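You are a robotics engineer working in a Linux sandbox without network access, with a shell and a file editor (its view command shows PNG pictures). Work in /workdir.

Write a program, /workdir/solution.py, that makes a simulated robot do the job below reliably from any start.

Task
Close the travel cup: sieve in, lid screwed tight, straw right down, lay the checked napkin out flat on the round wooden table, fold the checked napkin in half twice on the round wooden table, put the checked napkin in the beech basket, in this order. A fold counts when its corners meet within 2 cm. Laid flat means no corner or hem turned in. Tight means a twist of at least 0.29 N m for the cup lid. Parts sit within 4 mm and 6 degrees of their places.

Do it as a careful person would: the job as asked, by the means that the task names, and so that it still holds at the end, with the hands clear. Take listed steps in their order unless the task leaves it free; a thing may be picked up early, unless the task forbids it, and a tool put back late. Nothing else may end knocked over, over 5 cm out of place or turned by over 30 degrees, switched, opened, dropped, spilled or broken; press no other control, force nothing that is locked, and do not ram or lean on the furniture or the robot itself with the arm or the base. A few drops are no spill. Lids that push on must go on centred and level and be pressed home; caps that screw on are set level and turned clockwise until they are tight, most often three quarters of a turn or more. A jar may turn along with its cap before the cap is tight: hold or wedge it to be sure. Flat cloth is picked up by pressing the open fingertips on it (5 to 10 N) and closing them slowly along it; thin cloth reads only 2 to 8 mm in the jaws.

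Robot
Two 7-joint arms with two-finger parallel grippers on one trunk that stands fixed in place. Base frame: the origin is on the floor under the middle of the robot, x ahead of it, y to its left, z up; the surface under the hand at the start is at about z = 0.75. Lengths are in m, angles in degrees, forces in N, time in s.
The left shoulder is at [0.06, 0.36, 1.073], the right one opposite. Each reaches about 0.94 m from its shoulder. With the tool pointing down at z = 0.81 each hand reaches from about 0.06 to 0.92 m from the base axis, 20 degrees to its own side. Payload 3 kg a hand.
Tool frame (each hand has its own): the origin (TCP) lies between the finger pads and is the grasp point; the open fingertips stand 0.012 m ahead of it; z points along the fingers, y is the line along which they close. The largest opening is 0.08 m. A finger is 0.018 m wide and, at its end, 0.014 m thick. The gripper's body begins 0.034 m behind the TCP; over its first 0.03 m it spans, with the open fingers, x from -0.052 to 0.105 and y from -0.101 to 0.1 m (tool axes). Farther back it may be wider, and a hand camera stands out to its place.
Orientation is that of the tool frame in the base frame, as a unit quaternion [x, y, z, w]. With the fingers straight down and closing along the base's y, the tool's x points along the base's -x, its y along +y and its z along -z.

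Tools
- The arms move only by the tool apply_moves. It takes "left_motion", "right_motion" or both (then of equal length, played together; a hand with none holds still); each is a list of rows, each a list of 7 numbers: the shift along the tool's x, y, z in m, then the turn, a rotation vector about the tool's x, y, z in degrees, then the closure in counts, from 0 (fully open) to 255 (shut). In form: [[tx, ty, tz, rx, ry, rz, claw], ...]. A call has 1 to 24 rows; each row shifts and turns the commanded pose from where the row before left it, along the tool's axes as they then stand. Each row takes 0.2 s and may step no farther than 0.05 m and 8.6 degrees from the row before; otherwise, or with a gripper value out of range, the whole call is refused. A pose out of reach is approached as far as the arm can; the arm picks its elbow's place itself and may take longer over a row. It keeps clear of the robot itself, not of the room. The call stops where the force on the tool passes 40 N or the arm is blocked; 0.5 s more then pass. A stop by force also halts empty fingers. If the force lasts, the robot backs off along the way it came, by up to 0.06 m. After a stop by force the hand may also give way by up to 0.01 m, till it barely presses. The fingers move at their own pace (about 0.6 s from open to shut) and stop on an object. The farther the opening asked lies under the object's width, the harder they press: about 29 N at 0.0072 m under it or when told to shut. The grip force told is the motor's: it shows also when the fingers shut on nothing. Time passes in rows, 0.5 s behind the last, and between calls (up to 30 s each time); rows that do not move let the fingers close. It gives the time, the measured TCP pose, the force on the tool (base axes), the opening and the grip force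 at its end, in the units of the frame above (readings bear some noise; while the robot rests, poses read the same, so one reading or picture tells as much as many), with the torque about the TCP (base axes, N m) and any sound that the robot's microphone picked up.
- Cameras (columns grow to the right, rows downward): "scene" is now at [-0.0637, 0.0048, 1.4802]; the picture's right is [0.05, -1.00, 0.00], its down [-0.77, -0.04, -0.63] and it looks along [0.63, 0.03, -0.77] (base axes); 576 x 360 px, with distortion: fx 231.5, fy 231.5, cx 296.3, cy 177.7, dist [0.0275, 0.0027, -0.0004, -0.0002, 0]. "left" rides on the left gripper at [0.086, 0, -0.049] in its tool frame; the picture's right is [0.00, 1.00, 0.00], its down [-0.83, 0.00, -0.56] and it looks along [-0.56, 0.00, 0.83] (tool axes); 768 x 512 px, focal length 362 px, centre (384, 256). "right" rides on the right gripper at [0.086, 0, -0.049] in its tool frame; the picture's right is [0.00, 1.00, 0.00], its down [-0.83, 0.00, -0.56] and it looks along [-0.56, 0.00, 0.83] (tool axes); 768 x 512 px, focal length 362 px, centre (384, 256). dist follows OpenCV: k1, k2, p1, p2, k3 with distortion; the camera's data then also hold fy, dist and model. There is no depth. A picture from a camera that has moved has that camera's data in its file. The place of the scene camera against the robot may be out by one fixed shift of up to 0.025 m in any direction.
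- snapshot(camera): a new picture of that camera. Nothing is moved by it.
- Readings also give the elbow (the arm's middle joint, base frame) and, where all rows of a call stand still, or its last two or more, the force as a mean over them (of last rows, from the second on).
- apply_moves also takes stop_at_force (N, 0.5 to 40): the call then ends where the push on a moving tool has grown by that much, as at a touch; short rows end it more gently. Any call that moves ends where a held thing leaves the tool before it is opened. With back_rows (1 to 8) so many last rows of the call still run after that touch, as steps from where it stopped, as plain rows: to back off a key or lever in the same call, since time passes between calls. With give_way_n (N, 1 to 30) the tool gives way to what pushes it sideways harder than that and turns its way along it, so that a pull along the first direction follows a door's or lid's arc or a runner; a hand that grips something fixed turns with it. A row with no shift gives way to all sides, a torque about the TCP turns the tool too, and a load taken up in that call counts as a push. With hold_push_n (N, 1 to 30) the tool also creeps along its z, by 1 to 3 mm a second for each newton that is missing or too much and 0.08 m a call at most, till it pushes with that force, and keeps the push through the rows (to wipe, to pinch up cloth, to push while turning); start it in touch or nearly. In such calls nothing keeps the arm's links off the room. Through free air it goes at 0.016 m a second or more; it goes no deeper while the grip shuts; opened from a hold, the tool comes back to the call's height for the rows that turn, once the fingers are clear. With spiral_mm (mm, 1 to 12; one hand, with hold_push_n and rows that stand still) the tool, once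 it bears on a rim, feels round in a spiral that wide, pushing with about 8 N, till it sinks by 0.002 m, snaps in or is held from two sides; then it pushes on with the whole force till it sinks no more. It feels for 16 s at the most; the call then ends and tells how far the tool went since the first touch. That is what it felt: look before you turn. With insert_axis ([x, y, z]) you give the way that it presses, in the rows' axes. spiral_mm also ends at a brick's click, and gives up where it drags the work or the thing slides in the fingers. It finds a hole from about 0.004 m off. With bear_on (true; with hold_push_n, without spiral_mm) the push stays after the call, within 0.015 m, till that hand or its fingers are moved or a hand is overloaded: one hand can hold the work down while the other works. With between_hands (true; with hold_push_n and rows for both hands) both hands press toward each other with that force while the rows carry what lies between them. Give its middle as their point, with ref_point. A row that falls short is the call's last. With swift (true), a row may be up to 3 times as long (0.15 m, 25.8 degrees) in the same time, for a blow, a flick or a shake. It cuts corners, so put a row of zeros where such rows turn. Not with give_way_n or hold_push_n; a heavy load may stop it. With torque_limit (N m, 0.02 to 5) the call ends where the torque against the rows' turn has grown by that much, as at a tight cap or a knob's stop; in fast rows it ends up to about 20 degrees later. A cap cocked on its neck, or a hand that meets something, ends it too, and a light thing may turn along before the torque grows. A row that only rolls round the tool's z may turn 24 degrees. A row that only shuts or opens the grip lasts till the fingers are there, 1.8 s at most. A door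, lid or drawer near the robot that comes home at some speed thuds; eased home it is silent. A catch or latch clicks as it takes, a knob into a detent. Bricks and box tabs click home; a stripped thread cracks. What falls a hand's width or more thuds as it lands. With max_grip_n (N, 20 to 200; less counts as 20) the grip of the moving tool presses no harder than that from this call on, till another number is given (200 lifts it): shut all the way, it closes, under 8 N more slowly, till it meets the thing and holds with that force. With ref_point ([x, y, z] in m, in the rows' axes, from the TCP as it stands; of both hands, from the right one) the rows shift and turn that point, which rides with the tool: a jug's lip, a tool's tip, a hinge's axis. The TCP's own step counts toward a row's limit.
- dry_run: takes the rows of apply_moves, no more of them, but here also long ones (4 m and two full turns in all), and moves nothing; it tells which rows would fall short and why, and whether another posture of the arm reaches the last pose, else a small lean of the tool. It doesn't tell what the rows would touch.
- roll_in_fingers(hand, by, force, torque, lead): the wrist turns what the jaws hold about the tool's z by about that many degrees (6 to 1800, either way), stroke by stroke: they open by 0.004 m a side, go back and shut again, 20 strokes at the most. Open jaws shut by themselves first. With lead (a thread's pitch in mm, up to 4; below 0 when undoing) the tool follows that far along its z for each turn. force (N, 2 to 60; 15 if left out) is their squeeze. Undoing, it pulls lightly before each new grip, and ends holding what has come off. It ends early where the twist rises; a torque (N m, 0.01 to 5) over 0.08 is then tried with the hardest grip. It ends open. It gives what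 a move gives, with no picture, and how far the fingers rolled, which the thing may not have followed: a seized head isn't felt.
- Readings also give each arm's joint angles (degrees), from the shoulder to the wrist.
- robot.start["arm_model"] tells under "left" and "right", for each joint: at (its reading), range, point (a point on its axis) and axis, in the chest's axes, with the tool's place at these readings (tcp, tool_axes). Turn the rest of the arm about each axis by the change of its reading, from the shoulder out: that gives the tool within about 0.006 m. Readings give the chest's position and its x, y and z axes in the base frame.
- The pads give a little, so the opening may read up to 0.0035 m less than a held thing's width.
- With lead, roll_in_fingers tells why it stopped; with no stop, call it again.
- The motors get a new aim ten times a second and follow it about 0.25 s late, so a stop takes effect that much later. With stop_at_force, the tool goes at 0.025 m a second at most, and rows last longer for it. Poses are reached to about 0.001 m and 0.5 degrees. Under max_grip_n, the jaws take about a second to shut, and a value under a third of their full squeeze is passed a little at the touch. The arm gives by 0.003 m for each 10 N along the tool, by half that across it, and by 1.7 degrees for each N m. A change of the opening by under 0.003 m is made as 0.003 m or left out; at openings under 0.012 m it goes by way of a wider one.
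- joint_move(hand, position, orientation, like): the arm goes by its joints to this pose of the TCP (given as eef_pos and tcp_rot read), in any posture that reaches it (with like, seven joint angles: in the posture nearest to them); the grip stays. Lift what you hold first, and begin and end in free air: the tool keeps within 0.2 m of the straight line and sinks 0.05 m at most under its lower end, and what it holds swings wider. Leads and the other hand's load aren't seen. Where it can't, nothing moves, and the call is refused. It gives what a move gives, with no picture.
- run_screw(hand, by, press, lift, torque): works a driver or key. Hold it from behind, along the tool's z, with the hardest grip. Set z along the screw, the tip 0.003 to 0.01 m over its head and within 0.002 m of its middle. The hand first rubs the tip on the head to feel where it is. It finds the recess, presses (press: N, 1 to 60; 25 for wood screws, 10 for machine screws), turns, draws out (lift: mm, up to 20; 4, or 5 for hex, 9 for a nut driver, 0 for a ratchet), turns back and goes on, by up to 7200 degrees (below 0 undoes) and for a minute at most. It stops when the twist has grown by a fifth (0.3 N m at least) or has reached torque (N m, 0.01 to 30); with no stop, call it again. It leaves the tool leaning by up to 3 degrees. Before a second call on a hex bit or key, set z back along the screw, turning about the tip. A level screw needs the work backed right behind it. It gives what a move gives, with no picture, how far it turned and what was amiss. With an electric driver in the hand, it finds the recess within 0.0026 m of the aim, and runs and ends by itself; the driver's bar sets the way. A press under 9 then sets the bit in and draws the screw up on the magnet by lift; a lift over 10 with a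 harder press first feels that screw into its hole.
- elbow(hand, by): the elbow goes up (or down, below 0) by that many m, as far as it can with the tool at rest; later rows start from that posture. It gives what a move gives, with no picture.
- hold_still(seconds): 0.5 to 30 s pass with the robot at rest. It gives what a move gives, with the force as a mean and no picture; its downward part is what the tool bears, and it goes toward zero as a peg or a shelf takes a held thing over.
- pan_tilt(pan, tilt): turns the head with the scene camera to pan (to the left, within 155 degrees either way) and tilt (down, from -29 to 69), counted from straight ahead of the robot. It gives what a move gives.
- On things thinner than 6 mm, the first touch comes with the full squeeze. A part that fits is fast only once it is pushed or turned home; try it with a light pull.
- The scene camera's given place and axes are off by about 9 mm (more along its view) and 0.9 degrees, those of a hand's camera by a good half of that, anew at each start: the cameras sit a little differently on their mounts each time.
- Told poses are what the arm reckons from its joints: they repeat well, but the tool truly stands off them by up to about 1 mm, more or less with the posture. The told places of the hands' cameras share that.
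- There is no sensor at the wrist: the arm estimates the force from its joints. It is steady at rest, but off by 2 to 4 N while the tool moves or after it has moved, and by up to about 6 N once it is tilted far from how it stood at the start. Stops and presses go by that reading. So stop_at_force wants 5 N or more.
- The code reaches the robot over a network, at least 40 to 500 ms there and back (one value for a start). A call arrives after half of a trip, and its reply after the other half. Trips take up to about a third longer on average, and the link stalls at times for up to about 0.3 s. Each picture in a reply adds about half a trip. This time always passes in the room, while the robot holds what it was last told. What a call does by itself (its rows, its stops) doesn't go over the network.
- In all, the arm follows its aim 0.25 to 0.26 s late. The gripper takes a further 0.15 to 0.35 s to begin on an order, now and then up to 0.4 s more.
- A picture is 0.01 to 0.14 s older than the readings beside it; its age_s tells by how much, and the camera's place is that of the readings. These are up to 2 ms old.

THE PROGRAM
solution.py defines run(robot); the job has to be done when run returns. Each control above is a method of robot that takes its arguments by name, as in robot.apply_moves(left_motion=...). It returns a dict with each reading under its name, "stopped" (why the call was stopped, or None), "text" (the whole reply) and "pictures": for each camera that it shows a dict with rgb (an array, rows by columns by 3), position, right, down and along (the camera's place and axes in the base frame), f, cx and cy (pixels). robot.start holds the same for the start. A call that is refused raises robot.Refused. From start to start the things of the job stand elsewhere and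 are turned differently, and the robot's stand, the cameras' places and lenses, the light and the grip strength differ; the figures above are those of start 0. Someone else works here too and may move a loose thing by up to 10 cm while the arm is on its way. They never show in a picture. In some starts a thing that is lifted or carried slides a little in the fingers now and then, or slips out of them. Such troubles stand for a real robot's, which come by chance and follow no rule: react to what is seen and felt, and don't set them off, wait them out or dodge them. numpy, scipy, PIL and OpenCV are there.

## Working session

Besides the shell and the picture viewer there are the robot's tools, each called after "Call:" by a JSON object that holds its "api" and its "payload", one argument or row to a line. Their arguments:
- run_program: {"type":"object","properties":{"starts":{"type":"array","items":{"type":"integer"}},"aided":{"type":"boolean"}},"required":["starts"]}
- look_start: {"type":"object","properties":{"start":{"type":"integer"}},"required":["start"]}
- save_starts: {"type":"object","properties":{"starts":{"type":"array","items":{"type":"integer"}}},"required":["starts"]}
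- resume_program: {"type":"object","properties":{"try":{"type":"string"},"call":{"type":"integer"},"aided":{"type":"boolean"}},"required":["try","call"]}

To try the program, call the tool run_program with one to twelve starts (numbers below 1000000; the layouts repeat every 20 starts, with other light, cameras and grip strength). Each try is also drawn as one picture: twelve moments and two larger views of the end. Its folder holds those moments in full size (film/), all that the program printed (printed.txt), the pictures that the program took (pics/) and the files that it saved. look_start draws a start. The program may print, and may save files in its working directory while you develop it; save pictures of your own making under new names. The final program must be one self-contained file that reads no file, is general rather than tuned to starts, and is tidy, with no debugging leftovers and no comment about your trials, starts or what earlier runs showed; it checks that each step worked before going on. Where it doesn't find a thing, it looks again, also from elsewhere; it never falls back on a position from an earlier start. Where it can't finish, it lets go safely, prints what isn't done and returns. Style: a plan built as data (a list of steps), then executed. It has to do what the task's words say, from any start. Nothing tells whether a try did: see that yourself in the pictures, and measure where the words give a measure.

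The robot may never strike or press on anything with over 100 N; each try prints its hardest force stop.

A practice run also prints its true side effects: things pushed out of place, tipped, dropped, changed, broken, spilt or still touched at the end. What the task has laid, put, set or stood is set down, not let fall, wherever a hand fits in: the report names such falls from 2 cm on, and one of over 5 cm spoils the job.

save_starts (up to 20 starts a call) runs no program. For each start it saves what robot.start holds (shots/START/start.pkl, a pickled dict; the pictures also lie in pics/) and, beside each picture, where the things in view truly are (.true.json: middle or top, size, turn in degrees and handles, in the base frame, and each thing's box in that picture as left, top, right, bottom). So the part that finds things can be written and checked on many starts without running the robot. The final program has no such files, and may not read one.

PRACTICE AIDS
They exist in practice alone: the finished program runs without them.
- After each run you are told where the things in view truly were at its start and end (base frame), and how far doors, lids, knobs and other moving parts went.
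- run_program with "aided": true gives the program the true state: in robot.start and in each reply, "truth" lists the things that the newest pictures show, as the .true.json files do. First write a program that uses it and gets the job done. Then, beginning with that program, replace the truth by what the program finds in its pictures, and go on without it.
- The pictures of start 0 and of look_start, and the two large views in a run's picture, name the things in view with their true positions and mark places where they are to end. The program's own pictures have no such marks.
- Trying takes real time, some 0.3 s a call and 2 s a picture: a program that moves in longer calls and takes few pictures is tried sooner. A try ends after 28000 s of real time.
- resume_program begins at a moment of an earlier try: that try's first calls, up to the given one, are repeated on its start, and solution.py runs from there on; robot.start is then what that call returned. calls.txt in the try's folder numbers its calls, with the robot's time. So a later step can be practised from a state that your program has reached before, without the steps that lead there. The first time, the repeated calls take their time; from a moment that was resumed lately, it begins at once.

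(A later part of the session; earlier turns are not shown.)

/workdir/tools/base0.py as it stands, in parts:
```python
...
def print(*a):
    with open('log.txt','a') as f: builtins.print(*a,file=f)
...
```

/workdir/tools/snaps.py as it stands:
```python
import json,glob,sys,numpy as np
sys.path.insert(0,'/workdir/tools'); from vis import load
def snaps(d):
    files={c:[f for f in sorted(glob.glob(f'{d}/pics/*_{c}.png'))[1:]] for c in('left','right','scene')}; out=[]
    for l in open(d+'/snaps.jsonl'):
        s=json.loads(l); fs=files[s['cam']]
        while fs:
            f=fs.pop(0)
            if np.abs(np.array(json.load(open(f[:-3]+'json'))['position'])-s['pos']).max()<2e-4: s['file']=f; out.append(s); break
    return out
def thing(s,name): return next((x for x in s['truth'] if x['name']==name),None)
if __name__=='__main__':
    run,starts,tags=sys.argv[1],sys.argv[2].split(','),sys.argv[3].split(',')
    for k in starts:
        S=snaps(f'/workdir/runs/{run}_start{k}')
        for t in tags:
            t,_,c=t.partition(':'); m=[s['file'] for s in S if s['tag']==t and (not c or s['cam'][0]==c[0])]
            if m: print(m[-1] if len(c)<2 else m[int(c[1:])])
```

```bash
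cd /workdir; cat tmp/crop1.py | head -40; for k in 0 2 1 3 5 4; do echo == $k; grep -E "REL (pinned|open|m0|m2|mup|lup|r3|rup)" runs/038_start$k/log.txt | cut -c5-70 | paste -sd' ' ; done; grep PIC runs/038_start15/log.txt | cut -c1-60 | tail -40 | paste -sd'|'
```

```text
import sys; sys.path.insert(0,'/workdir/tools')
from snaps import snaps
import cv2,numpy as np,json
def crop(s,half=110,scale=2.6):
    im=cv2.imread(s['file']); J=json.load(open(s['file'][:-3]+'json')); x=next(x for x in s['truth'] if 'napkin' in x['name'])
    P=np.array(x['own_corners']); c=(P.mean(0)+np.array(x['centre']))/2
    def px(p):
        d=p-np.array(J['position']); return np.array([d@J['right'],d@J['down']])/(d@J['along'])*J['f']+[J['cx'],J['cy']]
    m=px(c); M=np.array([[scale,0,scale*(half-m[0])],[0,scale,scale*(half-m[1])]])
    o=cv2.warpAffine(im,M,(int(2*half*scale),)*2,flags=cv2.INTER_CUBIC)
    for n,p in zip('ABCD',P):
        q=M@np.r_[px(p),1]; cv2.circle(o,tuple(int(v) for v in q),3,(0,0,255),-1); cv2.putText(o,n,(int(q[0])+4,int(q[1])+14),0,.5,(255,0,0),2)
    cv2.putText(o,s['file'].split('/')[-3][4:]+' '+str(s['call']),(4,16),0,.55,(0,255,255),2)
    return o
if __name__=='__main__':
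    run,cols=sys.argv[1],int(sys.argv[2]); T=[]
    for a in sys.argv[3:]:
        k,c=a.split(':'); S=snaps(f'/workdir/runs/{run}_start{k}')
        for x in c.split(','):
            if x.isdigit(): T+=[crop(s) for s in S if s['call']==int(x)]
            else:
                t,_,i=x.partition('@'); m=[s for s in S if t in s['tag']]
                T+=[crop(s) for s in (m if not i else [m[int(i)]] if -len(m)<=int(i)<len(m) else [])]
    while len(T)%cols: T.append(np.zeros_like(T[0]))
    cv2.imwrite('/workdir/tmp/m.png',np.vstack([np.hstack(T[i:i+cols]) for i in range(0,len(T),cols)]))
== 0
pinned [[-66,11,15],[-64,17,11],[-4,7,0]] A 65 open [[-64,8,15],[-64,14,10],[-4,7,0]] A 69 m0 [[-65,8,16],[-66,14,12],[-4,6,0]] A 69 m2 [[-24,9,17],[-23,20,20],[-5,7,0]] A 75 mup [[-23,9,17],[-21,17,18],[-4,7,0]] A 80 lup [[-24,9,17],[-23,14,18],[-4,6,0]] A 82 r3 [[-11,9,0],[-8,16,1],[-4,7,-1]] A 82 rup [[-14,8,10],[-12,13,11],[-3,6,0]] A 82
== 2
pinned [[-69,11,7],[-82,8,2],[-7,4,0]] A 68 open [[-36,9,22],[-81,7,1],[-6,4,0]] A 69 m0 [[-29,7,20],[-80,6,10],[-6,4,0]] A 69 m2 [[-20,6,11],[-22,6,11],[-6,4,0]] A 66 mup [[-18,5,6],[-20,6,7],[-6,4,0]] A 75 lup [[-18,5,6],[-20,6,7],[-6,4,0]] A 78 r3 [[-17,5,0],[-16,8,1],[-7,4,-1]] A 82 rup [[-18,5,7],[-17,6,7],[-6,4,0]] A 81
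== 1
pinned [[-65,2,15],[-64,7,5],[-9,5,0]] A 65 open [[-31,2,22],[-64,8,8],[-9,5,0]] A 65 r3 [[-13,0,11],[-15,2,10],[-9,5,0]] A 62 rup [[-13,0,8],[-17,0,8],[-10,5,0]] A 63 lup [[-12,0,8],[-17,0,8],[-9,4,0]] A 63 r3 [[-12,0,9],[-16,-1,8],[-9,5,0]] A 60 rup [[-12,0,8],[-16,-1,8],[-9,5,0]] A 60
== 3
pinned [[-62,5,13],[-62,5,7],[-4,6,0]] A 61 open [[-48,2,8],[-61,10,17],[-3,6,0]] A 60 m0 [[-39,1,17],[-65,8,4],[-4,6,0]] A 61 m2 [[-9,1,18],[-40,10,28],[-3,6,0]] A 58 mup [[2,-1,9],[5,0,8],[-4,6,0]] A 75 lup [[2,-2,9],[4,-1,9],[-4,5,0]] A 79 r3 [[4,-2,0],[10,0,0],[-4,5,-1]] A 75 rup [[3,-2,6],[7,-2,7],[-4,5,0]] A 75
== 5
pinned [[-62,16,14],[-62,17,6],[-5,5,0]] A 62 open [[-58,13,17],[-57,21,16],[-5,4,0]] A 61 m0 [[-56,13,13],[-64,21,19],[-5,4,0]] A 62 m2 [[-18,10,18],[-63,21,21],[-5,4,0]] A 59 mup [[-12,11,14],[-62,22,20],[-5,4,0]] A 58 lup [[-11,10,13],[-17,11,9],[-5,3,0]] A 62 r3 [[-6,9,6],[-12,9,5],[-6,4,0]] A 58 rup [[-6,9,4],[-13,9,3],[-6,4,0]] A 58
== 4
pinned [[-71,3,3],[-70,7,3],[-3,7,0]] A 70 open [[-69,3,13],[-72,9,3],[-3,6,0]] A 72 r3 [[-1,4,0],[-3,12,1],[-3,6,-1]] A 75 rup [[-2,4,3],[-4,12,4],[-4,6,0]] A 75 lup [[-2,3,4],[-4,11,4],[-3,5,0]] A 80 r3 [[-1,3,0],[-3,10,1],[-3,6,-1]] A 83 rup [[-2,3,3],[-4,10,4],[-3,5,0]] A 83
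#45 PIC right flatten<_run_code<_run_module_as_main [[649,-3|#60 PIC right look<flatten<_run_code [[688,-199,751],[677,-5|#62 PIC right look<flatten<_run_code [[688,-199,751],[677,-5|#69 PIC right look<is_flat<_run_code [[714,-202,751],[704,-5|#76 PIC right look<fold_once<_run_code [[684,-204,751],[674,|#78 PIC right look<fold_once<_run_code [[684,-204,751],[674,|#92 PIC right look<is_folded_once<_run_code [[543,-195,751],|#101 PIC right look<fold_twice<_run_code [[721,-379,751],[38|#112 PIC left fold_twice<_run_code<_run_module_as_main [[583|#113 PIC right fold_twice<_run_code<_run_module_as_main [[58|#116 PIC right rel<lay_flap<fold_twice [[578,-380,751],[516,|#118 PIC right rel<lay_flap<fold_twice [[579,-380,751],[535,|#119 PIC left lay_flap<fold_twice<_run_code [[579,-380,751],|#121 PIC right rel<lay_flap<fold_twice [[579,-380,751],[562,|#122 PIC left lay_flap<fold_twice<_run_code [[579,-380,751],|#129 PIC right rel<stroke<fold_twice [[579,-380,751],[555,-3|#131 PIC right rel<stroke<fold_twice [[577,-380,751],[553,-3|#133 PIC right rel<stroke<fold_twice [[579,-379,751],[561,-3|#135 PIC right rel<stroke<fold_twice [[588,-378,751],[574,-3|#137 PIC right rel<stroke<fold_twice [[588,-378,751],[572,-3|#139 PIC right stroke<fold_twice<_run_code [[588,-378,751],[|#143 PIC right rel<stroke<fold_twice [[588,-378,751],[573,-3|#145 PIC right rel<stroke<fold_twice [[585,-377,751],[570,-3|#147 PIC right rel<stroke<fold_twice [[586,-377,751],[571,-3|#149 PIC right rel<stroke<fold_twice [[590,-377,751],[575,-3|#151 PIC right rel<stroke<fold_twice [[590,-377,751],[575,-3|#153 PIC right stroke<fold_twice<_run_code [[590,-377,751],[|#157 PIC right rel<stroke<fold_twice [[590,-377,751],[575,-3|#159 PIC right rel<stroke<fold_twice [[590,-374,751],[575,-3|#161 PIC right rel<stroke<fold_twice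 [[594,-374,752],[583,-3|#163 PIC right rel<stroke<fold_twice [[596,-373,751],[588,-3|#165 PIC right rel<stroke<fold_twice [[596,-373,751],[586,-3|#169 PIC right look<packet<is_folded_twice [[596,-373,751],[|#171 PIC right find_basket<stow<_run_code [[596,-373,751],[5|#173 PIC right look<packet<stow [[596,-373,751],[586,-371,76|#175 PIC right look<packet<stow [[596,-373,751],[586,-371,76|#183 PIC right tk<stow<_run_code [[324,-573,739],[327,-566,7|#191 PIC right cg<take_at_edge<tk [[331,-570,812],[335,-565,|#196 PIC right cg<lay_in_basket<stow [[599,-707,802],[596,-7|#199 PIC right look<packet<is_folded_twice [[563,-742,756],[
```

```bash
cd /workdir; grep -E "^#.* l\[" runs/038_start9/log.txt | cut -c1-110; cat src/e_arms.py
```

```text
#2 t3 travel<survey<_run_code l[370,249,1080] F[0,0,1] T-0.02 w0.0799 g0 q[16,-34,-6,150,-4,64,-57] 
#18 t43 travel<calibrated_views<survey l[598,-120,1057] F[-2,0,1] T-0.07 w0.0799 g0 q[30,35,9,70,-6,75,29] 
#20 t47 travel<calibrated_views<survey l[563,-21,1004] F[0,1,1] T-0.22 w0.0799 g0 q[9,13,22,121,12,25,-36] 
#22 t50 travel<calibrated_views<survey l[636,-50,1038] F[-2,1,0] T-0.08 w0.0799 g0 q[11,32,22,82,-3,63,-59] 
#24 t53 travel<calibrated_views<survey l[677,-1,1078] F[-2,0,2] T0.14 w0.0799 g0 q[5,43,28,59,-3,84,-98] 
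#26 t57 travel<calibrated_views<survey l[661,-37,1052] F[-1,-1,1] T-0.09 w0.0799 g0 q[10,45,30,59,-18,85,-135]
#28 t64 travel<survey<_run_code l[370,250,1080] F[-2,0,0] T-0.13 w0.0799 g0 q[-11,-35,19,149,12,65,-71] 
#39 t91 travel<land<take_up l[435,-252,836] F[-2,0,0] T0.14 w0.04 g0 q[26,49,33,89,-34,49,-50] 
#40 t93 land<take_up<scoop l[436,-252,766] F[-2,-1,1] T0.05 w0.04 g0 q[29,56,29,87,-36,44,-49] 
#41 t94 land<take_up<scoop l[437,-252,763] F[-4,2,9] T0.0 w0.0403 g1 q[29,57,29,86,-36,45,-50] 
#42 t98 take_up<scoop<take_corner l[451,-262,763] F[-4,0,11] T0.03 w0.0022 g19 q[30,59,29,81,-36,46,-51] 
#43 t99 take_up<scoop<take_corner l[451,-261,776] F[-4,0,0] T-0.03 w0.0022 g37 q[30,59,30,80,-34,50,-53] 
#51 t119 drape<flatten<_run_code l[487,-227,1120] F[-1,-1,2] T0.0 w0.0022 g37 q[28,36,31,65,-18,84,-34] r[486,
#52 t121 drape<flatten<_run_code l[487,-213,1120] F[0,-1,0] T0.08 w0.0022 g37 q[26,33,32,69,-16,82,-35] r[486,
#53 t123 drape<flatten<_run_code l[716,-217,1086] F[-3,2,0] T-0.17 w0.0019 g38 q[25,56,25,45,-25,50,-46] r[717
#54 t125 drape<flatten<_run_code l[717,-215,1085] F[-2,2,0] T-0.07 w0.0019 g37 q[25,55,25,47,-25,48,-45] r[717
#55 t129 drape<flatten<_run_code l[404,-215,785] F[0,-2,0] T0.11 w0.0019 g37 q[29,46,26,100,-30,40,-20] r[404,
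#56 t132 drape<flatten<_run_code l[380,-214,809] F[-2,-2,-2] T0.05 w0.0599 g0 q[28,42,28,105,-28,40,-18] r[378
#57 t134 lift_off<drape<flatten l[351,-185,950] F[-2,0,1] T-0.01 w0.0599 g0 q[20,21,37,114,-16,50,-24] r[350,-
#58 t136 travel<keep_left_clear<look l[399,43,999] F[-1,-1,1] T0.17 w0.0799 g0 q[3,-9,31,139,6,49,-60] 
#71 t168 travel<land<take_up l[553,-215,834] F[-2,0,1] T0.01 w0.0599 g0 q[28,57,24,70,-24,58,-36] 
#72 t170 land<take_up<fold_once l[553,-216,766] F[-1,-1,-1] T0.08 w0.0599 g0 q[29,64,23,66,-26,54,-36] r[548,-
#73 t171 land<take_up<fold_once l[554,-216,764] F[-2,-1,7] T0.05 w0.0599 g0 q[29,65,23,66,-26,54,-36] r[548,-5
#74 t176 take_up<fold_once<_run_code l[555,-217,764] F[-2,-2,12] T-0.01 w0.0022 g19 q[30,65,22,65,-26,54,-36] 
#75 t177 take_up<fold_once<_run_code l[554,-215,773] F[-2,-2,1] T-0.05 w0.0019 g37 q[29,64,23,67,-25,54,-36] r
#76 t180 fold_once<_run_code<_run_module_as_main l[578,-216,942] F[-1,0,0] T-0.14 w0.0019 g37 q[29,54,25,59,-2
#77 t182 fold_once<_run_code<_run_module_as_main l[578,-215,942] F[-1,0,1] T-0.12 w0.0019 g37 q[28,54,25,59,-2
#78 t187 fold_once<_run_code<_run_module_as_main l[392,-214,772] F[-2,0,2] T-0.11 w0.0019 g37 q[32,46,23,102,-
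#79 t189 fold_once<_run_code<_run_module_as_main l[359,-214,800] F[0,-1,-1] T-0.05 w0.03 g0 q[32,41,26,107,-28
#80 t192 lift_off<fold_once<_run_code l[331,-186,940] F[-2,0,0] T0.06 w0.03 g0 q[24,20,35,117,-16,48,-22] r[33
#81 t194 travel<keep_left_clear<look l[399,43,1000] F[-2,-1,1] T0.19 w0.0799 g0 q[6,-9,28,139,6,49,-60] 
#98 t246 travel<land<take_up l[392,-284,835] F[-2,0,1] T0.01 w0.0799 g0 q[37,48,25,88,-25,50,-17] 
#99 t247 land<take_up<scoop l[392,-284,768] F[-1,-1,1] T0.04 w0.0799 g0 q[39,55,22,86,-27,45,-16] r[384,-426,7
#100 t249 land<take_up<scoop l[392,-284,763] F[-5,3,10] T-0.09 w0.0799 g0 q[39,55,22,85,-27,45,-16] r[384,-427
#101 t254 take_up<scoop<fold_twice l[428,-287,763] F[-6,-1,22] T0.03 w0.0041 g21 q[38,59,22,78,-26,47,-20] r[4
#102 t256 take_up<scoop<fold_twice l[429,-283,771] F[-1,-2,0] T0.04 w0.003 g38 q[38,58,22,79,-26,48,-21] r[421
#103 t261 fold_twice<_run_code<_run_module_as_main l[529,-281,797] F[-2,-2,0] T-0.1 w0.003 g37 q[36,64,22,62,-
#104 t262 fold_twice<_run_code<_run_module_as_main l[529,-281,797] F[-2,-2,0] T-0.08 w0.003 g37 q[36,64,22,62,
#107 t265 lay_flap<fold_twice<_run_code l[567,-268,770] F[-2,-4,1] T-0.03 w0.003 g36 q[36,73,21,49,-25,56,-37]
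#108 t267 lay_flap<fold_twice<_run_code l[567,-269,765] F[-3,-1,6] T0.1 w0.003 g37 q[36,74,21,48,-25,56,-37] r
#110 t270 lay_flap<fold_twice<_run_code l[585,-269,767] F[-3,1,6] T0.08 w0.0396 g1 q[37,80,21,36,-24,60,-40] r
#116 t276 lay_flap<fold_twice<_run_code l[586,-268,824] F[0,1,-1] T-0.02 w0.0396 g0 q[35,71,22,45,-24,61,-39] 
#117 t279 lift_off<lay_flap<fold_twice l[558,-241,964] F[-3,-1,0] T0.05 w0.0396 g0 q[29,48,25,68,-21,63,-37] r
#118 t282 travel<keep_left_clear<fold_twice l[399,43,1000] F[-2,0,1] T-0.12 w0.0795 g0 q[6,-9,29,139,5,49,-60]

# ---------------------------------------------------------------- the arms
#
# A waypoint is a dict. "to" and "z" give the grasp point and "by" shifts it; "azimuth" is the direction in which
# the hand's camera stands out and "turn" changes it; "lean" is the level vector, in degrees, toward which the
# fingers lean from straight down; "jaws" is the opening; "rows" is the least number of rows to take.

SHOULDER = {"left": np.array([0.06, 0.36, 1.073]), "right": np.array([0.06, -0.36, 1.073])}
MID_AZIMUTH = {"left": 100.0, "right": 240.0}
CAMERA_PLACE, CAMERA_TILT = np.array([0.086, 0.0, -0.049]), 34.2
OPEN, LEVEL = 0.08, np.zeros(3)
LEANS = sorted(range(-35, 66), key=abs)
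PARK = {"left": dict(to=(0.42, 0.30, 1.08), azimuth=110, lean=LEVEL, jaws=OPEN),
        "right": dict(to=(0.50, -0.55, 1.08), azimuth=200, lean=LEVEL, jaws=OPEN)}
# Joint angles of the right arm: its elbow up as usual, out of the left arm's way, and inward for work at the table's edge.
ELBOW_UP, ELBOW_OUT = [0, 0, 0, 135, 0, 55, -90], [-85, 40, 55, 145, -80, 40, -41]
ELBOW_IN = [5, 20, -50, 148, 90, 65, -72]


def tool_axes(azimuth, lean):
    upright = np.stack([unit(azimuth), unit(azimuth - 90), -UP], 1)
    return cv2.Rodrigues(np.radians([lean[1], -lean[0], 0.0]))[0] @ upright


def hand_boxes(jaws):
    """The hand as boxes in the tool's axes, each with its least and greatest x, y and z; the last four are fingers."""
    y = jaws / 2
    return np.array([[-.031, .031, -.102, .102, -.11, -.034], [-.053, 0, -.019, .019, -.085, -.043],
                     [.068, .106, -.016, .016, -.075, -.034], [0, .08, -.008, .008, -.10, -.05],
                     [-.046, .046, -.02, .02, -.3, -.1], [-.036, .036, -.036, .036, -.3, -.1],
                     [-.02, .02, -.046, .046, -.3, -.1],
                     [-.01, .01, y, y + .015, -.01, .012], [-.012, .012, y, y + .026, -.034, -.008],
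                     [-.01, .01, -y - .015, -y, -.01, .012], [-.012, .012, -y - .026, -y, -.034, -.008]])


def clearance(points, pose):
    """How near the hand at a full waypoint comes to any of the points, up to 3 cm; below zero inside it."""
    local = (points - pose["to"]) @ tool_axes(pose["azimuth"], pose["lean"])
    local = local[((local > (-0.085, -0.135, -0.33)) & (local < (0.14, 0.135, 0.045))).all(1), None]
    boxes = hand_boxes(pose.get("jaws", OPEN))
    return box_distance(np.maximum(boxes[:, 0::2] - local, local - boxes[:, 1::2])).min(initial=0.03)


def spare_reach(hand, pose):
    """How far the wrist at a full waypoint stays from the far and the near end of the arm's reach."""
    fingers = tool_axes(pose["azimuth"], pose["lean"])[:, 2]
    wrist = pose["to"] - 0.207 * fingers - SHOULDER[hand]
    along = wrist @ fingers
    stretch = np.hypot(along, np.sqrt(max(wrist @ wrist - along ** 2, 0)) - 0.088)
    return min(0.719 - stretch, stretch - 0.215)


def reaching(hand, place, azimuth, toward=None, spare=0.008, lean=LEVEL):
    """The waypoint at a place with the least further lean, along `toward`, that leaves the arm reach to spare."""
    toward = normed(at(place - SHOULDER[hand])) if toward is None else toward
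    best = (-np.inf, None)
    for angle in LEANS:
        pose = dict(to=place, azimuth=azimuth, lean=lean + angle * toward)
        best = max(best, (spare_reach(hand, pose), pose), key=lambda pair: pair[0])
        if best[0] >= spare:
            break
    return best[1]


def within_reach(hand, pose):
    """The waypoint, shifted level toward or away from the shoulder if the arm would not get there."""
    outward = normed(at(pose["to"] - SHOULDER[hand]))
    poses = [dict(pose, to=pose["to"] + 0.01 * shift * outward) for shift in sorted(range(-30, 20), key=abs)]
    return next((shifted for shifted in poses if spare_reach(hand, shifted) > 0.02), pose)


def looking_at(target, distance, azimuth, lean=0.0, above=12.0):
    """The waypoint from which the hand's camera sees the target that many degrees above its picture's middle."""
    angle = np.radians(CAMERA_TILT - above)
    sight = CAMERA_PLACE + distance * np.array([-np.sin(angle), 0, np.cos(angle)])
    lean = lean * unit(azimuth)
    return dict(to=target - tool_axes(azimuth, lean) @ sight, azimuth=azimuth, lean=lean)


class Arms:
    """Leads the hands through waypoints and keeps track of what they were last told."""

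    def __init__(self, robot):
        self.robot, self.state = robot, robot.start
        self.aim = {hand: self.measured(hand) for hand in HANDS}

    def place(self, hand):
        return np.array(self.state[hand + "_eef_pos"])

    def axes(self, hand):
        return Rotation.from_quat(self.state[hand + "_tcp_rot"]).as_matrix()

    def width(self, hand):
        return self.state[hand + "_width"]

    def measured(self, hand):
        """The hand's state as a vector: place, azimuth, lean and opening."""
        camera, _, fingers = self.axes(hand).T
        lean = normed(fingers[:2]) * np.degrees(np.arctan2(length(fingers[:2]), -fingers[2]))
        azimuth = heading(Rotation.from_rotvec([-lean[1], lean[0], 0], degrees=True).apply(camera))
        return np.r_[self.place(hand), wrap(azimuth, MID_AZIMUTH[hand]), lean, self.width(hand)]

    def bodies(self, hand):
        """The corners of the hand's boxes, where they now are."""
        corners = [list(itertools.product(*box.reshape(3, 2))) for box in hand_boxes(self.width(hand))]
        return self.place(hand) + np.array(corners) @ self.axes(hand).T

    @staticmethod
    def waypoint(aim):
        return dict(to=aim[:3], azimuth=aim[3], lean=at(aim[4:6]), jaws=aim[6])

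    @staticmethod
    def advanced(hand, before, way):
        """The aim at a waypoint; the hand leans further where the arm would not get there otherwise."""
        aim = before.copy()
        to = way.get("to", ())
        aim[:len(to)] = to
        aim[2] = way.get("z", aim[2])
        aim[:3] += way.get("by", 0)
        aim[3] = wrap(way.get("azimuth", aim[3]), MID_AZIMUTH[hand]) + way.get("turn", 0)
        aim[4:6] = way.get("lean", aim[4:6])[:2]
        aim[6] = way.get("jaws", aim[6])
        if length((aim - before)[:3]) > 0.005:
            aim[4:6] = reaching(hand, aim[:3], aim[3], spare=0.001, lean=at(aim[4:6]))["lean"][:2]
        return aim

    def paths(self, ways, step=0.04, turn=8):
        """The aims, row by row, that take the hands through their waypoints together."""
        paths = {hand: [self.aim[hand]] for hand in ways}
        for stage in itertools.zip_longest(*ways.values(), fillvalue={}):
            goals = [self.advanced(hand, paths[hand][-1], way) for hand, way in zip(ways, stage)]
            changes = np.array([goal - paths[hand][-1] for hand, goal in zip(ways, goals)])
            rows = max(max(way.get("rows", 1) for way in stage), length(changes[:, :3]).max() / step,
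                       (np.abs(changes[:, 3]) + length(changes[:, 4:6])).max() / turn)
            for hand, goal in zip(ways, goals):
                paths[hand] += list(np.linspace(paths[hand][-1], goal, int(np.ceil(rows - 1e-6)) + 1)[1:])
        return paths

    @staticmethod
    def row(before, after):
        axes = tool_axes(before[3], before[4:6])
        turn = Rotation.from_matrix(axes.T @ tool_axes(after[3], after[4:6])).as_rotvec(degrees=True)
        return np.r_[axes.T @ (after - before)[:3], turn].tolist() + [round(255 * (1 - np.clip(after[6] / OPEN, 0, 1)))]

    def aim_after(self, hand, path, push):
        """What the hand is told once a call along this path has ended."""
        now, stop, aim = self.measured(hand), self.state["stopped"], path[-1].copy()
        if stop:
            row = re.search(r"row (\d+)", stop)
            last = min(int(row.group(1)), len(path) - 1) if row else len(path) - 1
            aim, step = path[last].copy(), path[last] - path[last - 1]
            if "row's line" in stop and step[:3].any():
                aim[:6] += step[:6] * ((now - aim)[:3] @ step[:3]) / (step[:3] @ step[:3])
            else:
                aim[:6] = now[:6]
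        elif push:
            fingers = tool_axes(aim[3], aim[4:6])[:, 2]
            aim[:3] += fingers * ((now - aim)[:3] @ fingers + 0.0003 * push)
        elif length(self.state[hand + "_force"]) < 8:
            for part, tolerance in ((slice(0, 3), 0.0016), (slice(3, 6), 1.0)):
                if np.abs(now - aim)[part].max() > tolerance:
                    aim[part] = now[part]
        return aim

    def feel(self, ways, step=0.04, turn=8, **options):
        """Move the hands, each through its list of waypoints; returns why they were stopped, or None."""
        return self.follow(self.paths(ways, step, turn), **options)

    def follow(self, paths, **options):
        for first in range(0, max(map(len, paths.values())) - 1, 24):
            parts = {hand: path[first:first + 25] for hand, path in paths.items()}
            motions = {hand + "_motion": list(map(self.row, part, part[1:])) for hand, part in parts.items()}
            self.state = self.robot.apply_moves(**motions, **options)
            for hand, part in parts.items():
                self.aim[hand] = self.aim_after(hand, part, options.get("hold_push_n"))
            if self.state["stopped"]:
                return self.state["stopped"]
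        return None

    def press(self, ways, push, step=0.04, turn=8, **options):
        """As `feel`, bearing down with that force all the way, and going on from wherever a jolt ends the move."""
        paths, weights = self.paths(ways, step, turn), np.array([1, 1, 0, 0.002, 0.002, 0.002, 1])
        for _ in range(5):
            if not self.follow(paths, hold_push_n=push, **options):
                return
            done = min(length((np.array(path[:-1]) - self.aim[hand]) * weights).argmin() for hand, path in paths.items())
            for hand, path in paths.items():
                rise = (self.aim[hand] - path[done]) * (weights == 0)
                paths[hand] = [self.aim[hand]] + [aim + rise for aim in path[done + 1:]]
        raise Failed("the fingers keep catching on the cloth")

    def move(self, ways, step=0.04, turn=8, **options):
        """As `feel`, for moves that have to arrive."""
        goals = {hand: path[-1] for hand, path in self.paths(ways, step, turn).items()}
        stop = self.feel(ways, step, turn, **options)
        if stop:
            raise Failed("a move was stopped: " + stop.split(";")[0])
        for hand, goal in goals.items():
            if length((self.place(hand) - goal[:3])[:2 if "hold_push_n" in options else 3]) > 0.012:
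                raise Failed(f"the {hand} hand fell short of its place")

    def swing(self, hand, like, waypoint=None):
        """Bring an arm into the posture nearest to these joint angles, with its hand at a waypoint or where it is."""
        aim = self.aim[hand] = self.advanced(hand, self.aim[hand], waypoint or {})
        orientation = Rotation.from_matrix(tool_axes(aim[3], aim[4:6])).as_quat()
        try:
            self.state = self.robot.joint_move(hand=hand, position=aim[:3].tolist(), orientation=orientation.tolist(),
                                               like=like)
        finally:
            aim[:6] = self.measured(hand)[:6]

    def go(self, hand, *way, **options):
        self.move({hand: way}, **options)

    def each(self, hands, *way, **options):
        """Move several hands through the same waypoints."""
        self.move({hand: way for hand in hands}, **options)
```

```bash
cd /workdir; python3 tmp/crop1.py 038 3 15:169,199 0:is_folded_twice 14:is_folded_twice; python3 - <<'E'
import sys; sys.path.insert(0,'tools')
from snaps import snaps
import numpy as np
S=snaps('runs/038_start9'); last=None
for s in S:
    c=[x for x in s['truth'] if 'cup' in x['name'] and 'lid' not in x['name']]
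    if c:
        p=c[0].get('centre') or c[0].get('middle') or c[0].get('top')
        if p!=last: print(s['call'],s['tag'][:30],c[0]['name'],p)
        last=p
E
```

```text
1 first_glance<survey<_run_code travel cup [0.661, -0.091, 0.814]
111 rel<lay_flap<fold_twice travel cup [0.666, -0.089, 0.814]
```

View /workdir/tmp/m.png

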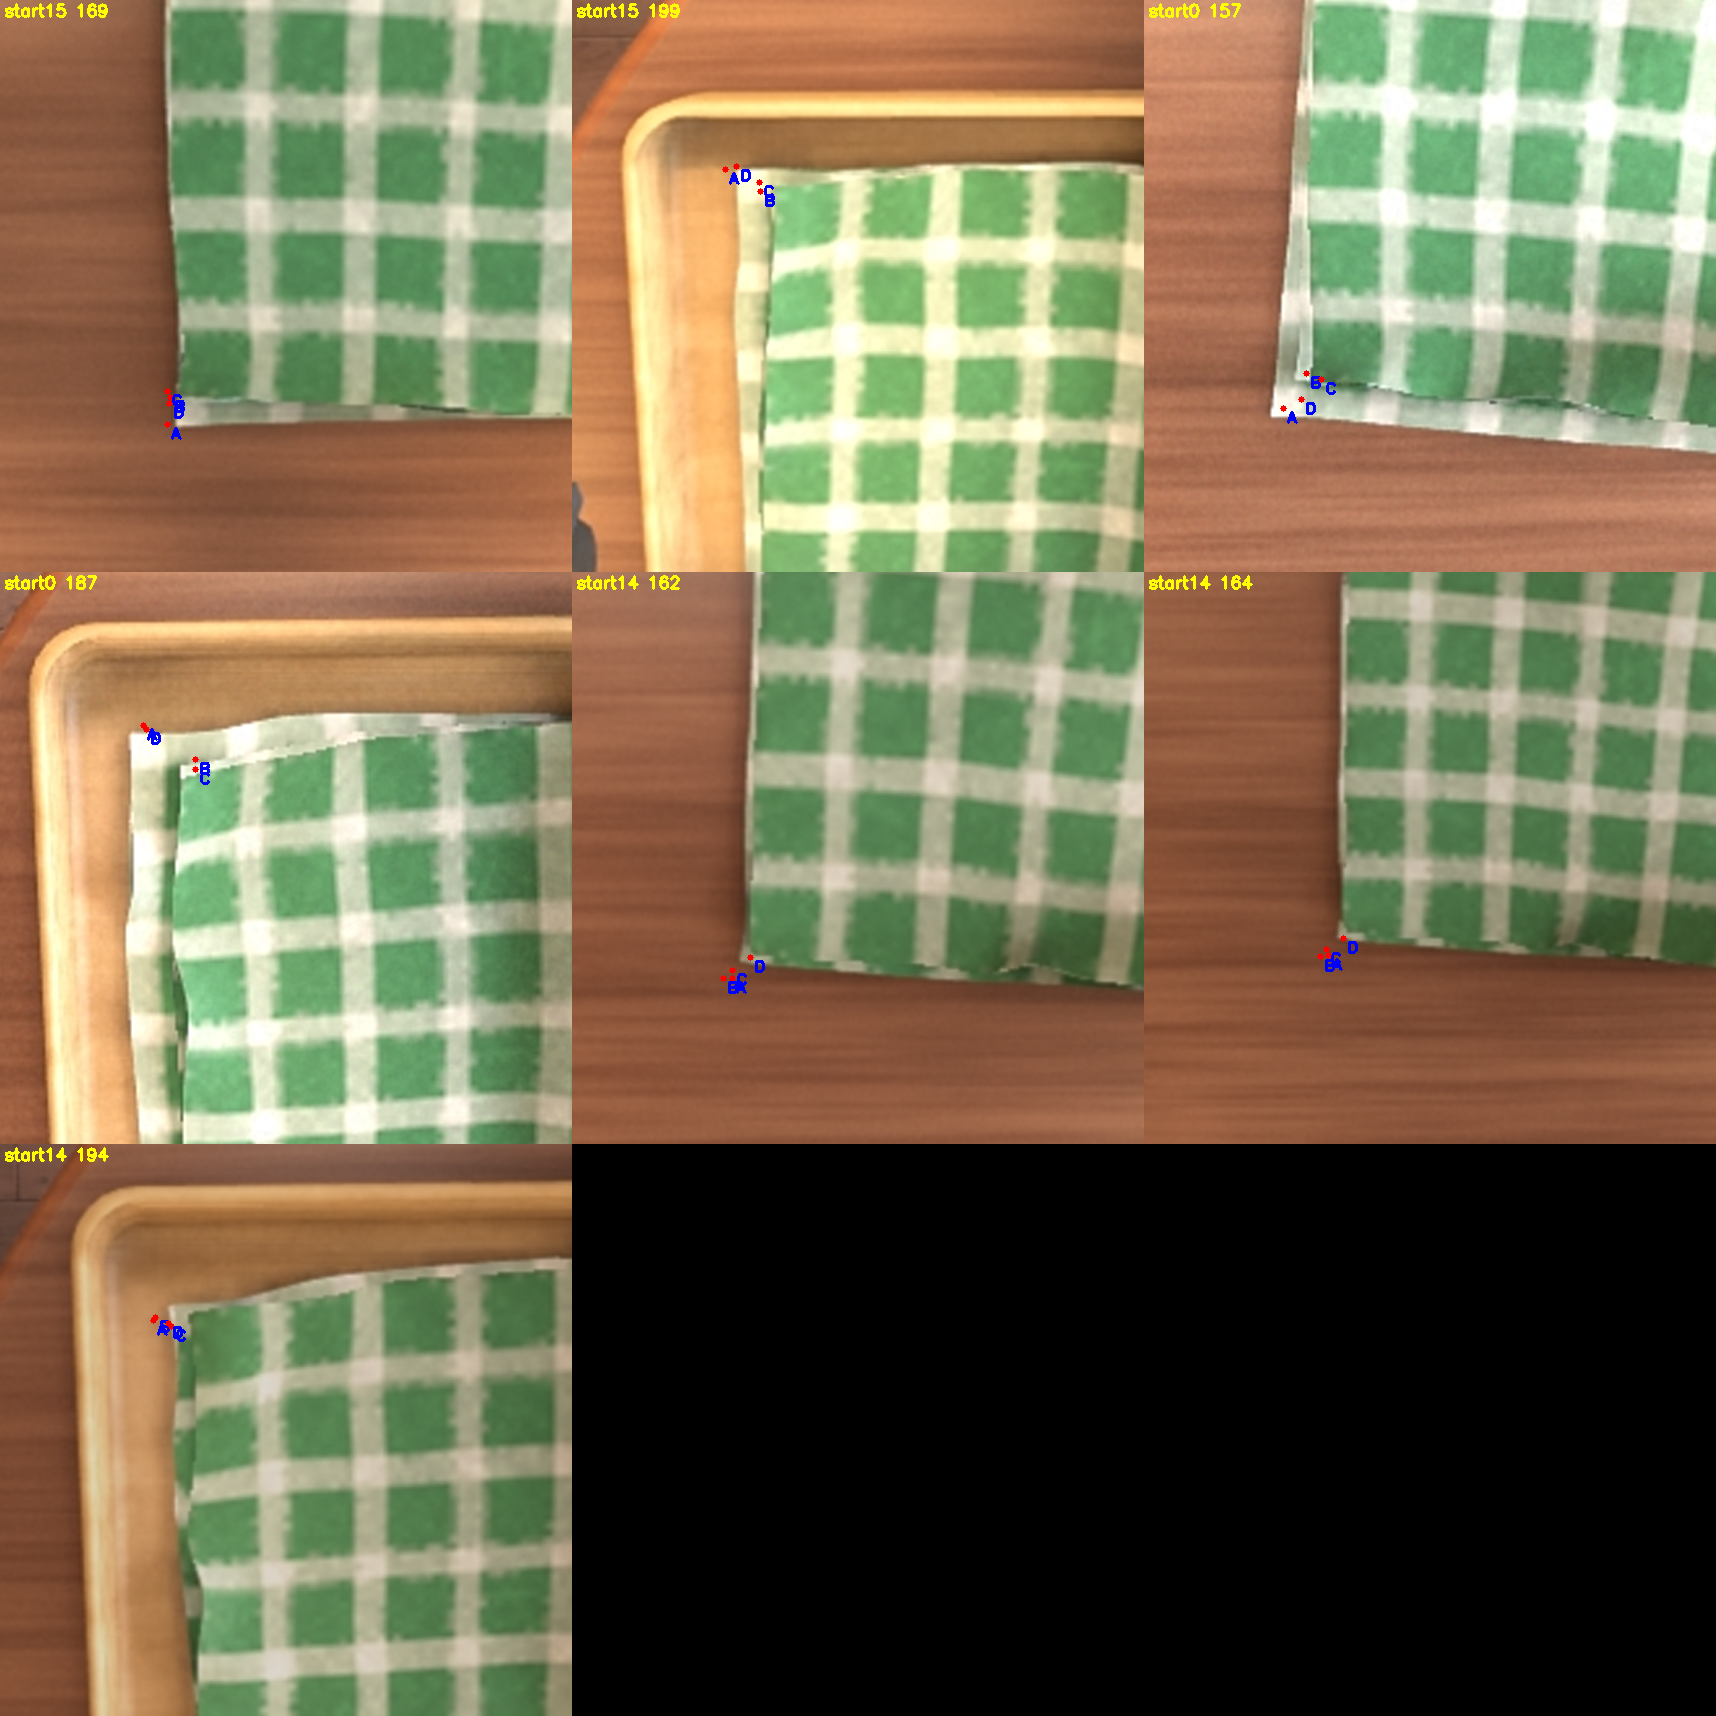

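```bash
cd /workdir; cat src/f_scene.py; cat src/z_practice.py | head -130; ls runs/038_start9 | head -20
```

```text
# ---------------------------------------------------------------- the scene

class Scene:
    """What the robot knows of the things on the table, and how it gets about between them and looks at them."""

    def __init__(self, arms):
        self.arms = arms
        self.mounts = {hand: np.zeros(6) for hand in HANDS}
        self.poses = {}
        self.in_cup = ["cup"]
        self.napkin_place = None

    def place(self, name):
        return self.poses[name][:3].copy()

    def view(self, hand):
        picture = self.arms.robot.snapshot(camera=hand)["pictures"][hand]
        return View(picture, self.mounts[hand], self.arms.bodies(hand)[-4:])

    def view_from(self, hand, waypoint):
        self.travel(hand, within_reach(hand, waypoint), dict(rows=2))
        return self.view(hand)

    def bodies(self):
        """The rigid things as convex bodies."""
        solids = {"cup": circles((0.031, 0.02), (0.028, -CUP_HEIGHT), count=18),
                  "sieve": circles((0.027, 0.0), (0.027, -SIEVE_HEIGHT), count=18),
                  "lid": circles((0.008, LID_HEIGHT - LID_SKIRT), (0.031, 0.0), (0.031, -LID_SKIRT), count=18),
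                  "straw": circles((0.004, 0.0), (0.004, -STRAW_LENGTH), count=4),
                  "block": circles((0.018, 0.0), (0.018, -0.04), count=8),
                  "tray": SHAPES["tray"].points * [1.01, 1.01, 1],
                  "basket": SHAPES["basket"].points * [1.015, 1.015, 1]}
        return {name: placed(solid, self.poses[name]) for name, solid in solids.items() if name in self.poses}

    def obstacles(self, *but):
        """Points spread over the rigid things, leaving out those named."""
        points = [np.array([[0.0, 0.0, -1.0]])]
        for name, body in self.bodies().items():
            if name in TURNS and name not in but:
                rim = body[body[:, 2] > body[:, 2].max() - 0.001]
                points.append(hull(rim, rim[:, :2], 80)[0])
            elif name not in but:
                ring = len(body) // (3 if name == "lid" else 2)
                levels = int(np.ptp(body[:, 2]) / 0.012) + 2
                top, bottom = body[-2 * ring:-ring], body[-ring:]
                points += [body, *np.linspace(top, bottom, levels), *np.linspace(top, top.mean(0), 3)]
        return np.vstack(points)

    def free(self, points, overhang=0.0):
        """How far the points of the table's top lie from the tray, the basket and the table's edge."""
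        gaps = [TABLE_RADIUS - 0.012 + overhang - length((points - self.place("table"))[..., :2])]
        for name in ("tray", "basket"):
            pose, half = self.poses[name], SHAPES[name].points[:, :2].max(0)
            beyond = np.abs((points - pose[:3]) @ np.stack([unit(pose[5]), unit(pose[5] + 90)], 1)) - half + 0.01
            gaps.append(box_distance(beyond) - 0.01)
        return np.min(gaps, 0)

    def travel(self, hand, waypoint, *then, **options):
        """Take an empty hand to a waypoint: up as far as the things in the way ask, across, and down."""
        arms = self.arms
        other = arms.bodies(HANDS[hand == "left"]).reshape(-1, 3)
        points, start = np.vstack([self.obstacles(), other]), arms.aim[hand]
        goal = arms.waypoint(arms.advanced(hand, start, waypoint))
        for height in (0.84, 0.90, 0.98, 1.05):
            way = [dict(z=max(start[2], height)), dict(goal, z=max(goal["to"][2], height))]
            across = [aim for aim in arms.paths({hand: way}, 0.02, 5)[hand] if aim[2] > min(way[0]["z"], way[1]["z"]) - 1e-6]
            if min(clearance(points, arms.waypoint(aim)) for aim in across) > 0.02:
                break
        arms.go(hand, *way, goal, *then, **options)

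    def first_glance(self):
        """Rough places of the cup and the napkin from the head's camera."""
        for attempt, pan in enumerate((None, 0, -30, 30)):
            if attempt:
                self.arms.move({hand: [dict(PARK[hand], to=(0.4, 0.5 * SIDE[hand], 1.15))] for hand in HANDS})
                self.arms.state = self.arms.robot.pan_tilt(pan=pan, tilt=50)
            view = View(self.arms.robot.snapshot(camera="scene")["pictures"]["scene"])
            cup, napkin = blob(view, teal, 0.06, TABLE + 0.06), blob(view, green, 0.05, TABLE + 0.015)
            if cup is not None and napkin is not None:
                return cup, napkin
        raise Failed("the cup or the napkin is not to be seen")

    def calibrated_views(self, hand, sights):
        """Look from all these places and learn from the pictures how the hand's camera sits."""
        self.mounts[hand] = np.zeros(6)
        views = [self.view_from(hand, dict(sight, jaws=OPEN)) for sight in sights]
        pads = self.arms.place(hand) + PAD_PLACES @ self.arms.axes(hand).T
        self.mounts[hand], features = calibrate(views[::-1], pads)
        if features < 100:
            raise Failed(f"the {hand} camera finds too little to go by")
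        return [View(view.picture, self.mounts[hand], view.fingers) for view in views]

    def survey(self):
        cup, napkin = self.first_glance()
        cup, napkin, between = at(cup, TABLE + 0.05), at(napkin, TABLE), at(0.7 * cup + 0.3 * napkin, TABLE + 0.04)
        self.napkin_place, self.poses = napkin, {}
        self.travel("left", PARK["left"])
        views = self.calibrated_views("right", [
            looking_at(between, 0.32, 120), looking_at(cup, 0.31, 190, -15), looking_at(between, 0.36, 200, 20),
            looking_at(cup, 0.32, 270), looking_at(between, 0.33, 345, -10), looking_at(napkin, 0.36, 300),
            looking_at(napkin + (0.05, -0.08, 0), 0.42, 180, 24)])
        self.travel("right", PARK["right"])
        self.calibrated_views("left", [
            looking_at(cup, 0.33, 170, 0), looking_at(cup, 0.31, 125, -25), looking_at(cup, 0.32, 90, -10),
            looking_at(cup, 0.38, 55, -15), looking_at(cup + (0, 0.06, 0), 0.33, 10, -5)])
        self.travel("left", PARK["left"])
        for name in STANDING:
            found = find(views, name, *((napkin, 0.5) if name in ("basket", "table") else (cup, 0.2)))
            if found.support.max() >= 0.55:
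                self.note(name, found.pose)

    def is_known(self):
        return all(name in self.poses for name in STANDING)

    def note(self, name, pose):
        """Record where a thing is, and with it whatever it holds or is held by."""
        self.poses[name] = pose
        if name in self.in_cup:
            for part in self.in_cup:
                self.poses[part][:2] = pose[:2]
        elif name == "straw":
            self.poses["block"] = np.r_[at(pose, TRAY_FLOOR + 0.04), 0, 0, 0]

    def refind(self, views, name, reach=0.12, needed=0.55):
        """Bring a thing's pose up to date; returns whether the views show it."""
        found = find(views, name, self.place(name), reach, self.place(name)[2])
        if found.support.min() >= needed:
            self.note(name, found.pose)
        return found.support.min() >= needed

    def watch(self, view, name):
        """Look for a thing anew if the view shows its place and it no longer stands there."""
        pose, shape = self.poses[name], SHAPES[name]
        if view.shows(view.pixels(placed(shape.points, pose))).mean() > 0.6:
            if fit([view], shape, pose, [0.001, 0.001, 0, 0, 0, 0.3], (3, 2)).support[0] < 0.4:
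                self.refind([view], name, needed=0.8)

# ================= practice only =================
import json, pickle, sys, traceback, builtins, time, os
IDS={0.5548: 0, 0.4359: 1, 0.5278: 2, 0.5493: 3, 0.6294: 4, 0.6533: 5, 0.5137: 6, 0.5022: 7, 0.591: 8, 0.509: 9, 0.5123: 10, 0.4705: 11, 0.6115: 12, 0.5555: 13, 0.5399: 14, 0.5135: 15, 0.5473: 16, 0.5563: 17, 0.5921: 18, 0.606: 19}
SHIFT={**dict.fromkeys((0,2,3,6,8,14,16),(0,0)),1:(.05,.1),7:(.05,.1),4:(0,.05),11:(0,.05),5:(.05,-.05),**dict.fromkeys((9,12,13,17,18,19),(.05,.05)),10:(-.1,.1),15:(.1,0)}
def log(*a):
    with open('log.txt','a') as f: builtins.print(*a,file=f)
def say(*a): log('SAY',*a)
def mm(v): return str(np.round(np.array(v,float)*1000).astype(int).tolist()).replace(' ','')
def spread(T): return int(round(1000*max(np.linalg.norm(a-c) for a in T for c in T)))
class Spy:
    def __init__(s,robot,sid,calls=0):
        s.r=robot; s.start=robot.start; s.Refused=robot.Refused; s.n=calls; s.O=np.r_[SHIFT[sid],0]; s.things={}; s.last=robot.start; s.T=None; s.cup=True
    def where(s):
        return '<'.join([f.name for f in traceback.extract_stack()[::-1] if f.name not in('where','call','snapshot','feel','follow','press','move','go','each','view','view_from','<dictcomp>','carry','do','check','execute','<listcomp>','<lambda>','run','practise','<module>')][:3])
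    def snapshot(s,camera):
        r=s.r.snapshot(camera=camera); s.n+=1; w=s.where()
        for x in r.get('truth',[]): s.things[x['name'].split()[-1]]=x
        x=next((x for x in r.get('truth',[]) if x['name']=='checked napkin'),None)
        if x: s.T=np.array(x['own_corners'])-s.O
        cupwork=[f"{k}{mm(np.array(y['centre'])-s.O)}"+(f"t{y['tilt']}" if y['tilt'] else '') for y in r.get('truth',[]) if (k:=y['name'].split()[-1]) in('cup','sieve','lid','straw')] if s.cup else []
        log(f'#{s.n} PIC {camera} {w}',*(cupwork if s.cup else (mm(s.T),x['lies_open'],x['top_z']) if x else ()))
        with open('snaps.jsonl','a') as f: f.write(json.dumps(dict(cam=camera,tag=w,call=s.n,truth=r.get('truth',[]),t=s.last['time'],pos=list(map(float,r['pictures'][camera]['position'])),**{k:s.last[k] for k in s.last if k.endswith(('eef_pos','tcp_rot','width'))}),default=lambda a:np.array(a).tolist())+'\n')
        return r
    def __getattr__(s,name):
        def call(**k):
            L=s.last=getattr(s.r,name)(**k); s.n+=1
            out=[f"{h[0]}{mm(L[h+'_eef_pos']-s.O)} F{np.round(L[h+'_force']).astype(int).tolist()} T{L[h+'_ft_torque'][2]} w{L[h+'_width']} g{L[h+'_grasp_force']:.0f} q{np.round(L[h+'_joint angles']).astype(int).tolist()}".replace(', ',',') for h in HANDS if h+'_motion' in k or k.get('hand')==h]
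            extra=[l[:200] for l in L['text'].split('\n') if not l.startswith(('left_','right_','left joints','right joints','time','chest','head','truth','stop'))]
            log(f"#{s.n} t{L['time']:.0f} {s.where()}",*out,(L['stopped'] or '').split('; the commanded')[0][:160],*extra)
            return L
        return call
def report(spy,name):
    T=spy.T; x=spy.things.get('napkin')
    if T is None: return
    if 'flat' in name: say('FLAT',x['lies_open'],mm(T.mean(0)[:2]))
    if 'once' in name or 'first' in name: say('F1',mm([(T[3]-T[0])[:2],(T[2]-T[1])[:2]]))
    if 'twice' in name or 'second' in name or 'basket' in name: say('IN' if 'basket' in name else 'F2',spread(T),mm(T-T[3])[1:-9],x['top_z'],mm(T[3][:2]))
def practise(robot,tweak=None,resume=None,lenient=True,skip=()):
    """tweak(plan,spy,arms,scene,cup,napkin,sid) -> plan; resume: state file"""
    global print
    st=pickle.load(open(resume,'rb')) if resume else None
    sid=st['sid'] if st else IDS.get(robot.start['left_eef_pos'][0],0)
    spy=Spy(robot,sid,st['n'] if st else 0); arms=Arms(spy); scene=Scene(arms); napkin=NapkinWork(arms,scene); cup=CupWork(arms,scene); print=say
    if st:
        arms.aim=st['aim']; scene.__dict__.update(st['scene']); napkin.__dict__.update(st['napkin']); cup.__dict__.update(st['cup'])
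    plan=[s for s in make_plan(scene,cup,napkin) if not any(k in s.name for k in skip)]
    if tweak: plan=tweak(plan,spy,arms,scene,cup,napkin,sid)
    keep=lambda o:{k:v for k,v in o.__dict__.items() if k not in('arms','scene','seen') and not k.isupper() and not callable(v)}
    def wrapped(step):
        cloth='napkin' in step.name; key=next((k for k in('sieve','tight','lid','straw','flat','once','twice','first','second','even','basket') if k in step.name),step.name.split()[0])
        def do():
            pickle.dump(dict(sid=sid,n=spy.n,aim=arms.aim,scene=keep(scene),napkin=keep(napkin),cup=keep(cup)),open(f"state_{key}_{spy.n}.pkl",'wb')); log('STEP',step.name,spy.n); spy.cup=not cloth
            try: step.do()
            except Failed: log(traceback.format_exc(-4)); raise
        def check():
            ok=step.check(); report(spy,step.name)
            if key=='tight': say('twist',round(cup.twist,2))
            if not ok and cloth and lenient: say('CHECK SAYS NO')
            return ok or (cloth and lenient)
        return step._replace(do=do,check=check,tries=(1 if cloth else 3) if lenient else step.tries)
    hems=Napkin.hems
    def spied(self,*a):
        h=hems(self,*a); log('HEMS',mm([x.short for x in h]),round(float(self.top_corner(*a)[1]),2)); return h
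    Napkin.hems=spied
    say(sid)
    for part in ([[s for s in plan if ('napkin' in s.name)==c] for c in(False,True)] if lenient else [plan]):
        try: say('undone',len(execute([wrapped(s) for s in part],(Failed,robot.Refused))),'t',round(spy.last['time'])); cup.park_left()
        except Exception as e: log(traceback.format_exc()); say('CRASH',repr(e)[:100])
calls.txt
film
film.png
log.txt
pics
printed.txt
snaps.jsonl
solution.py
state_basket_164.pkl
state_find_0.pkl
state_flat_28.pkl
state_once_69.pkl
state_twice_83.pkl
```

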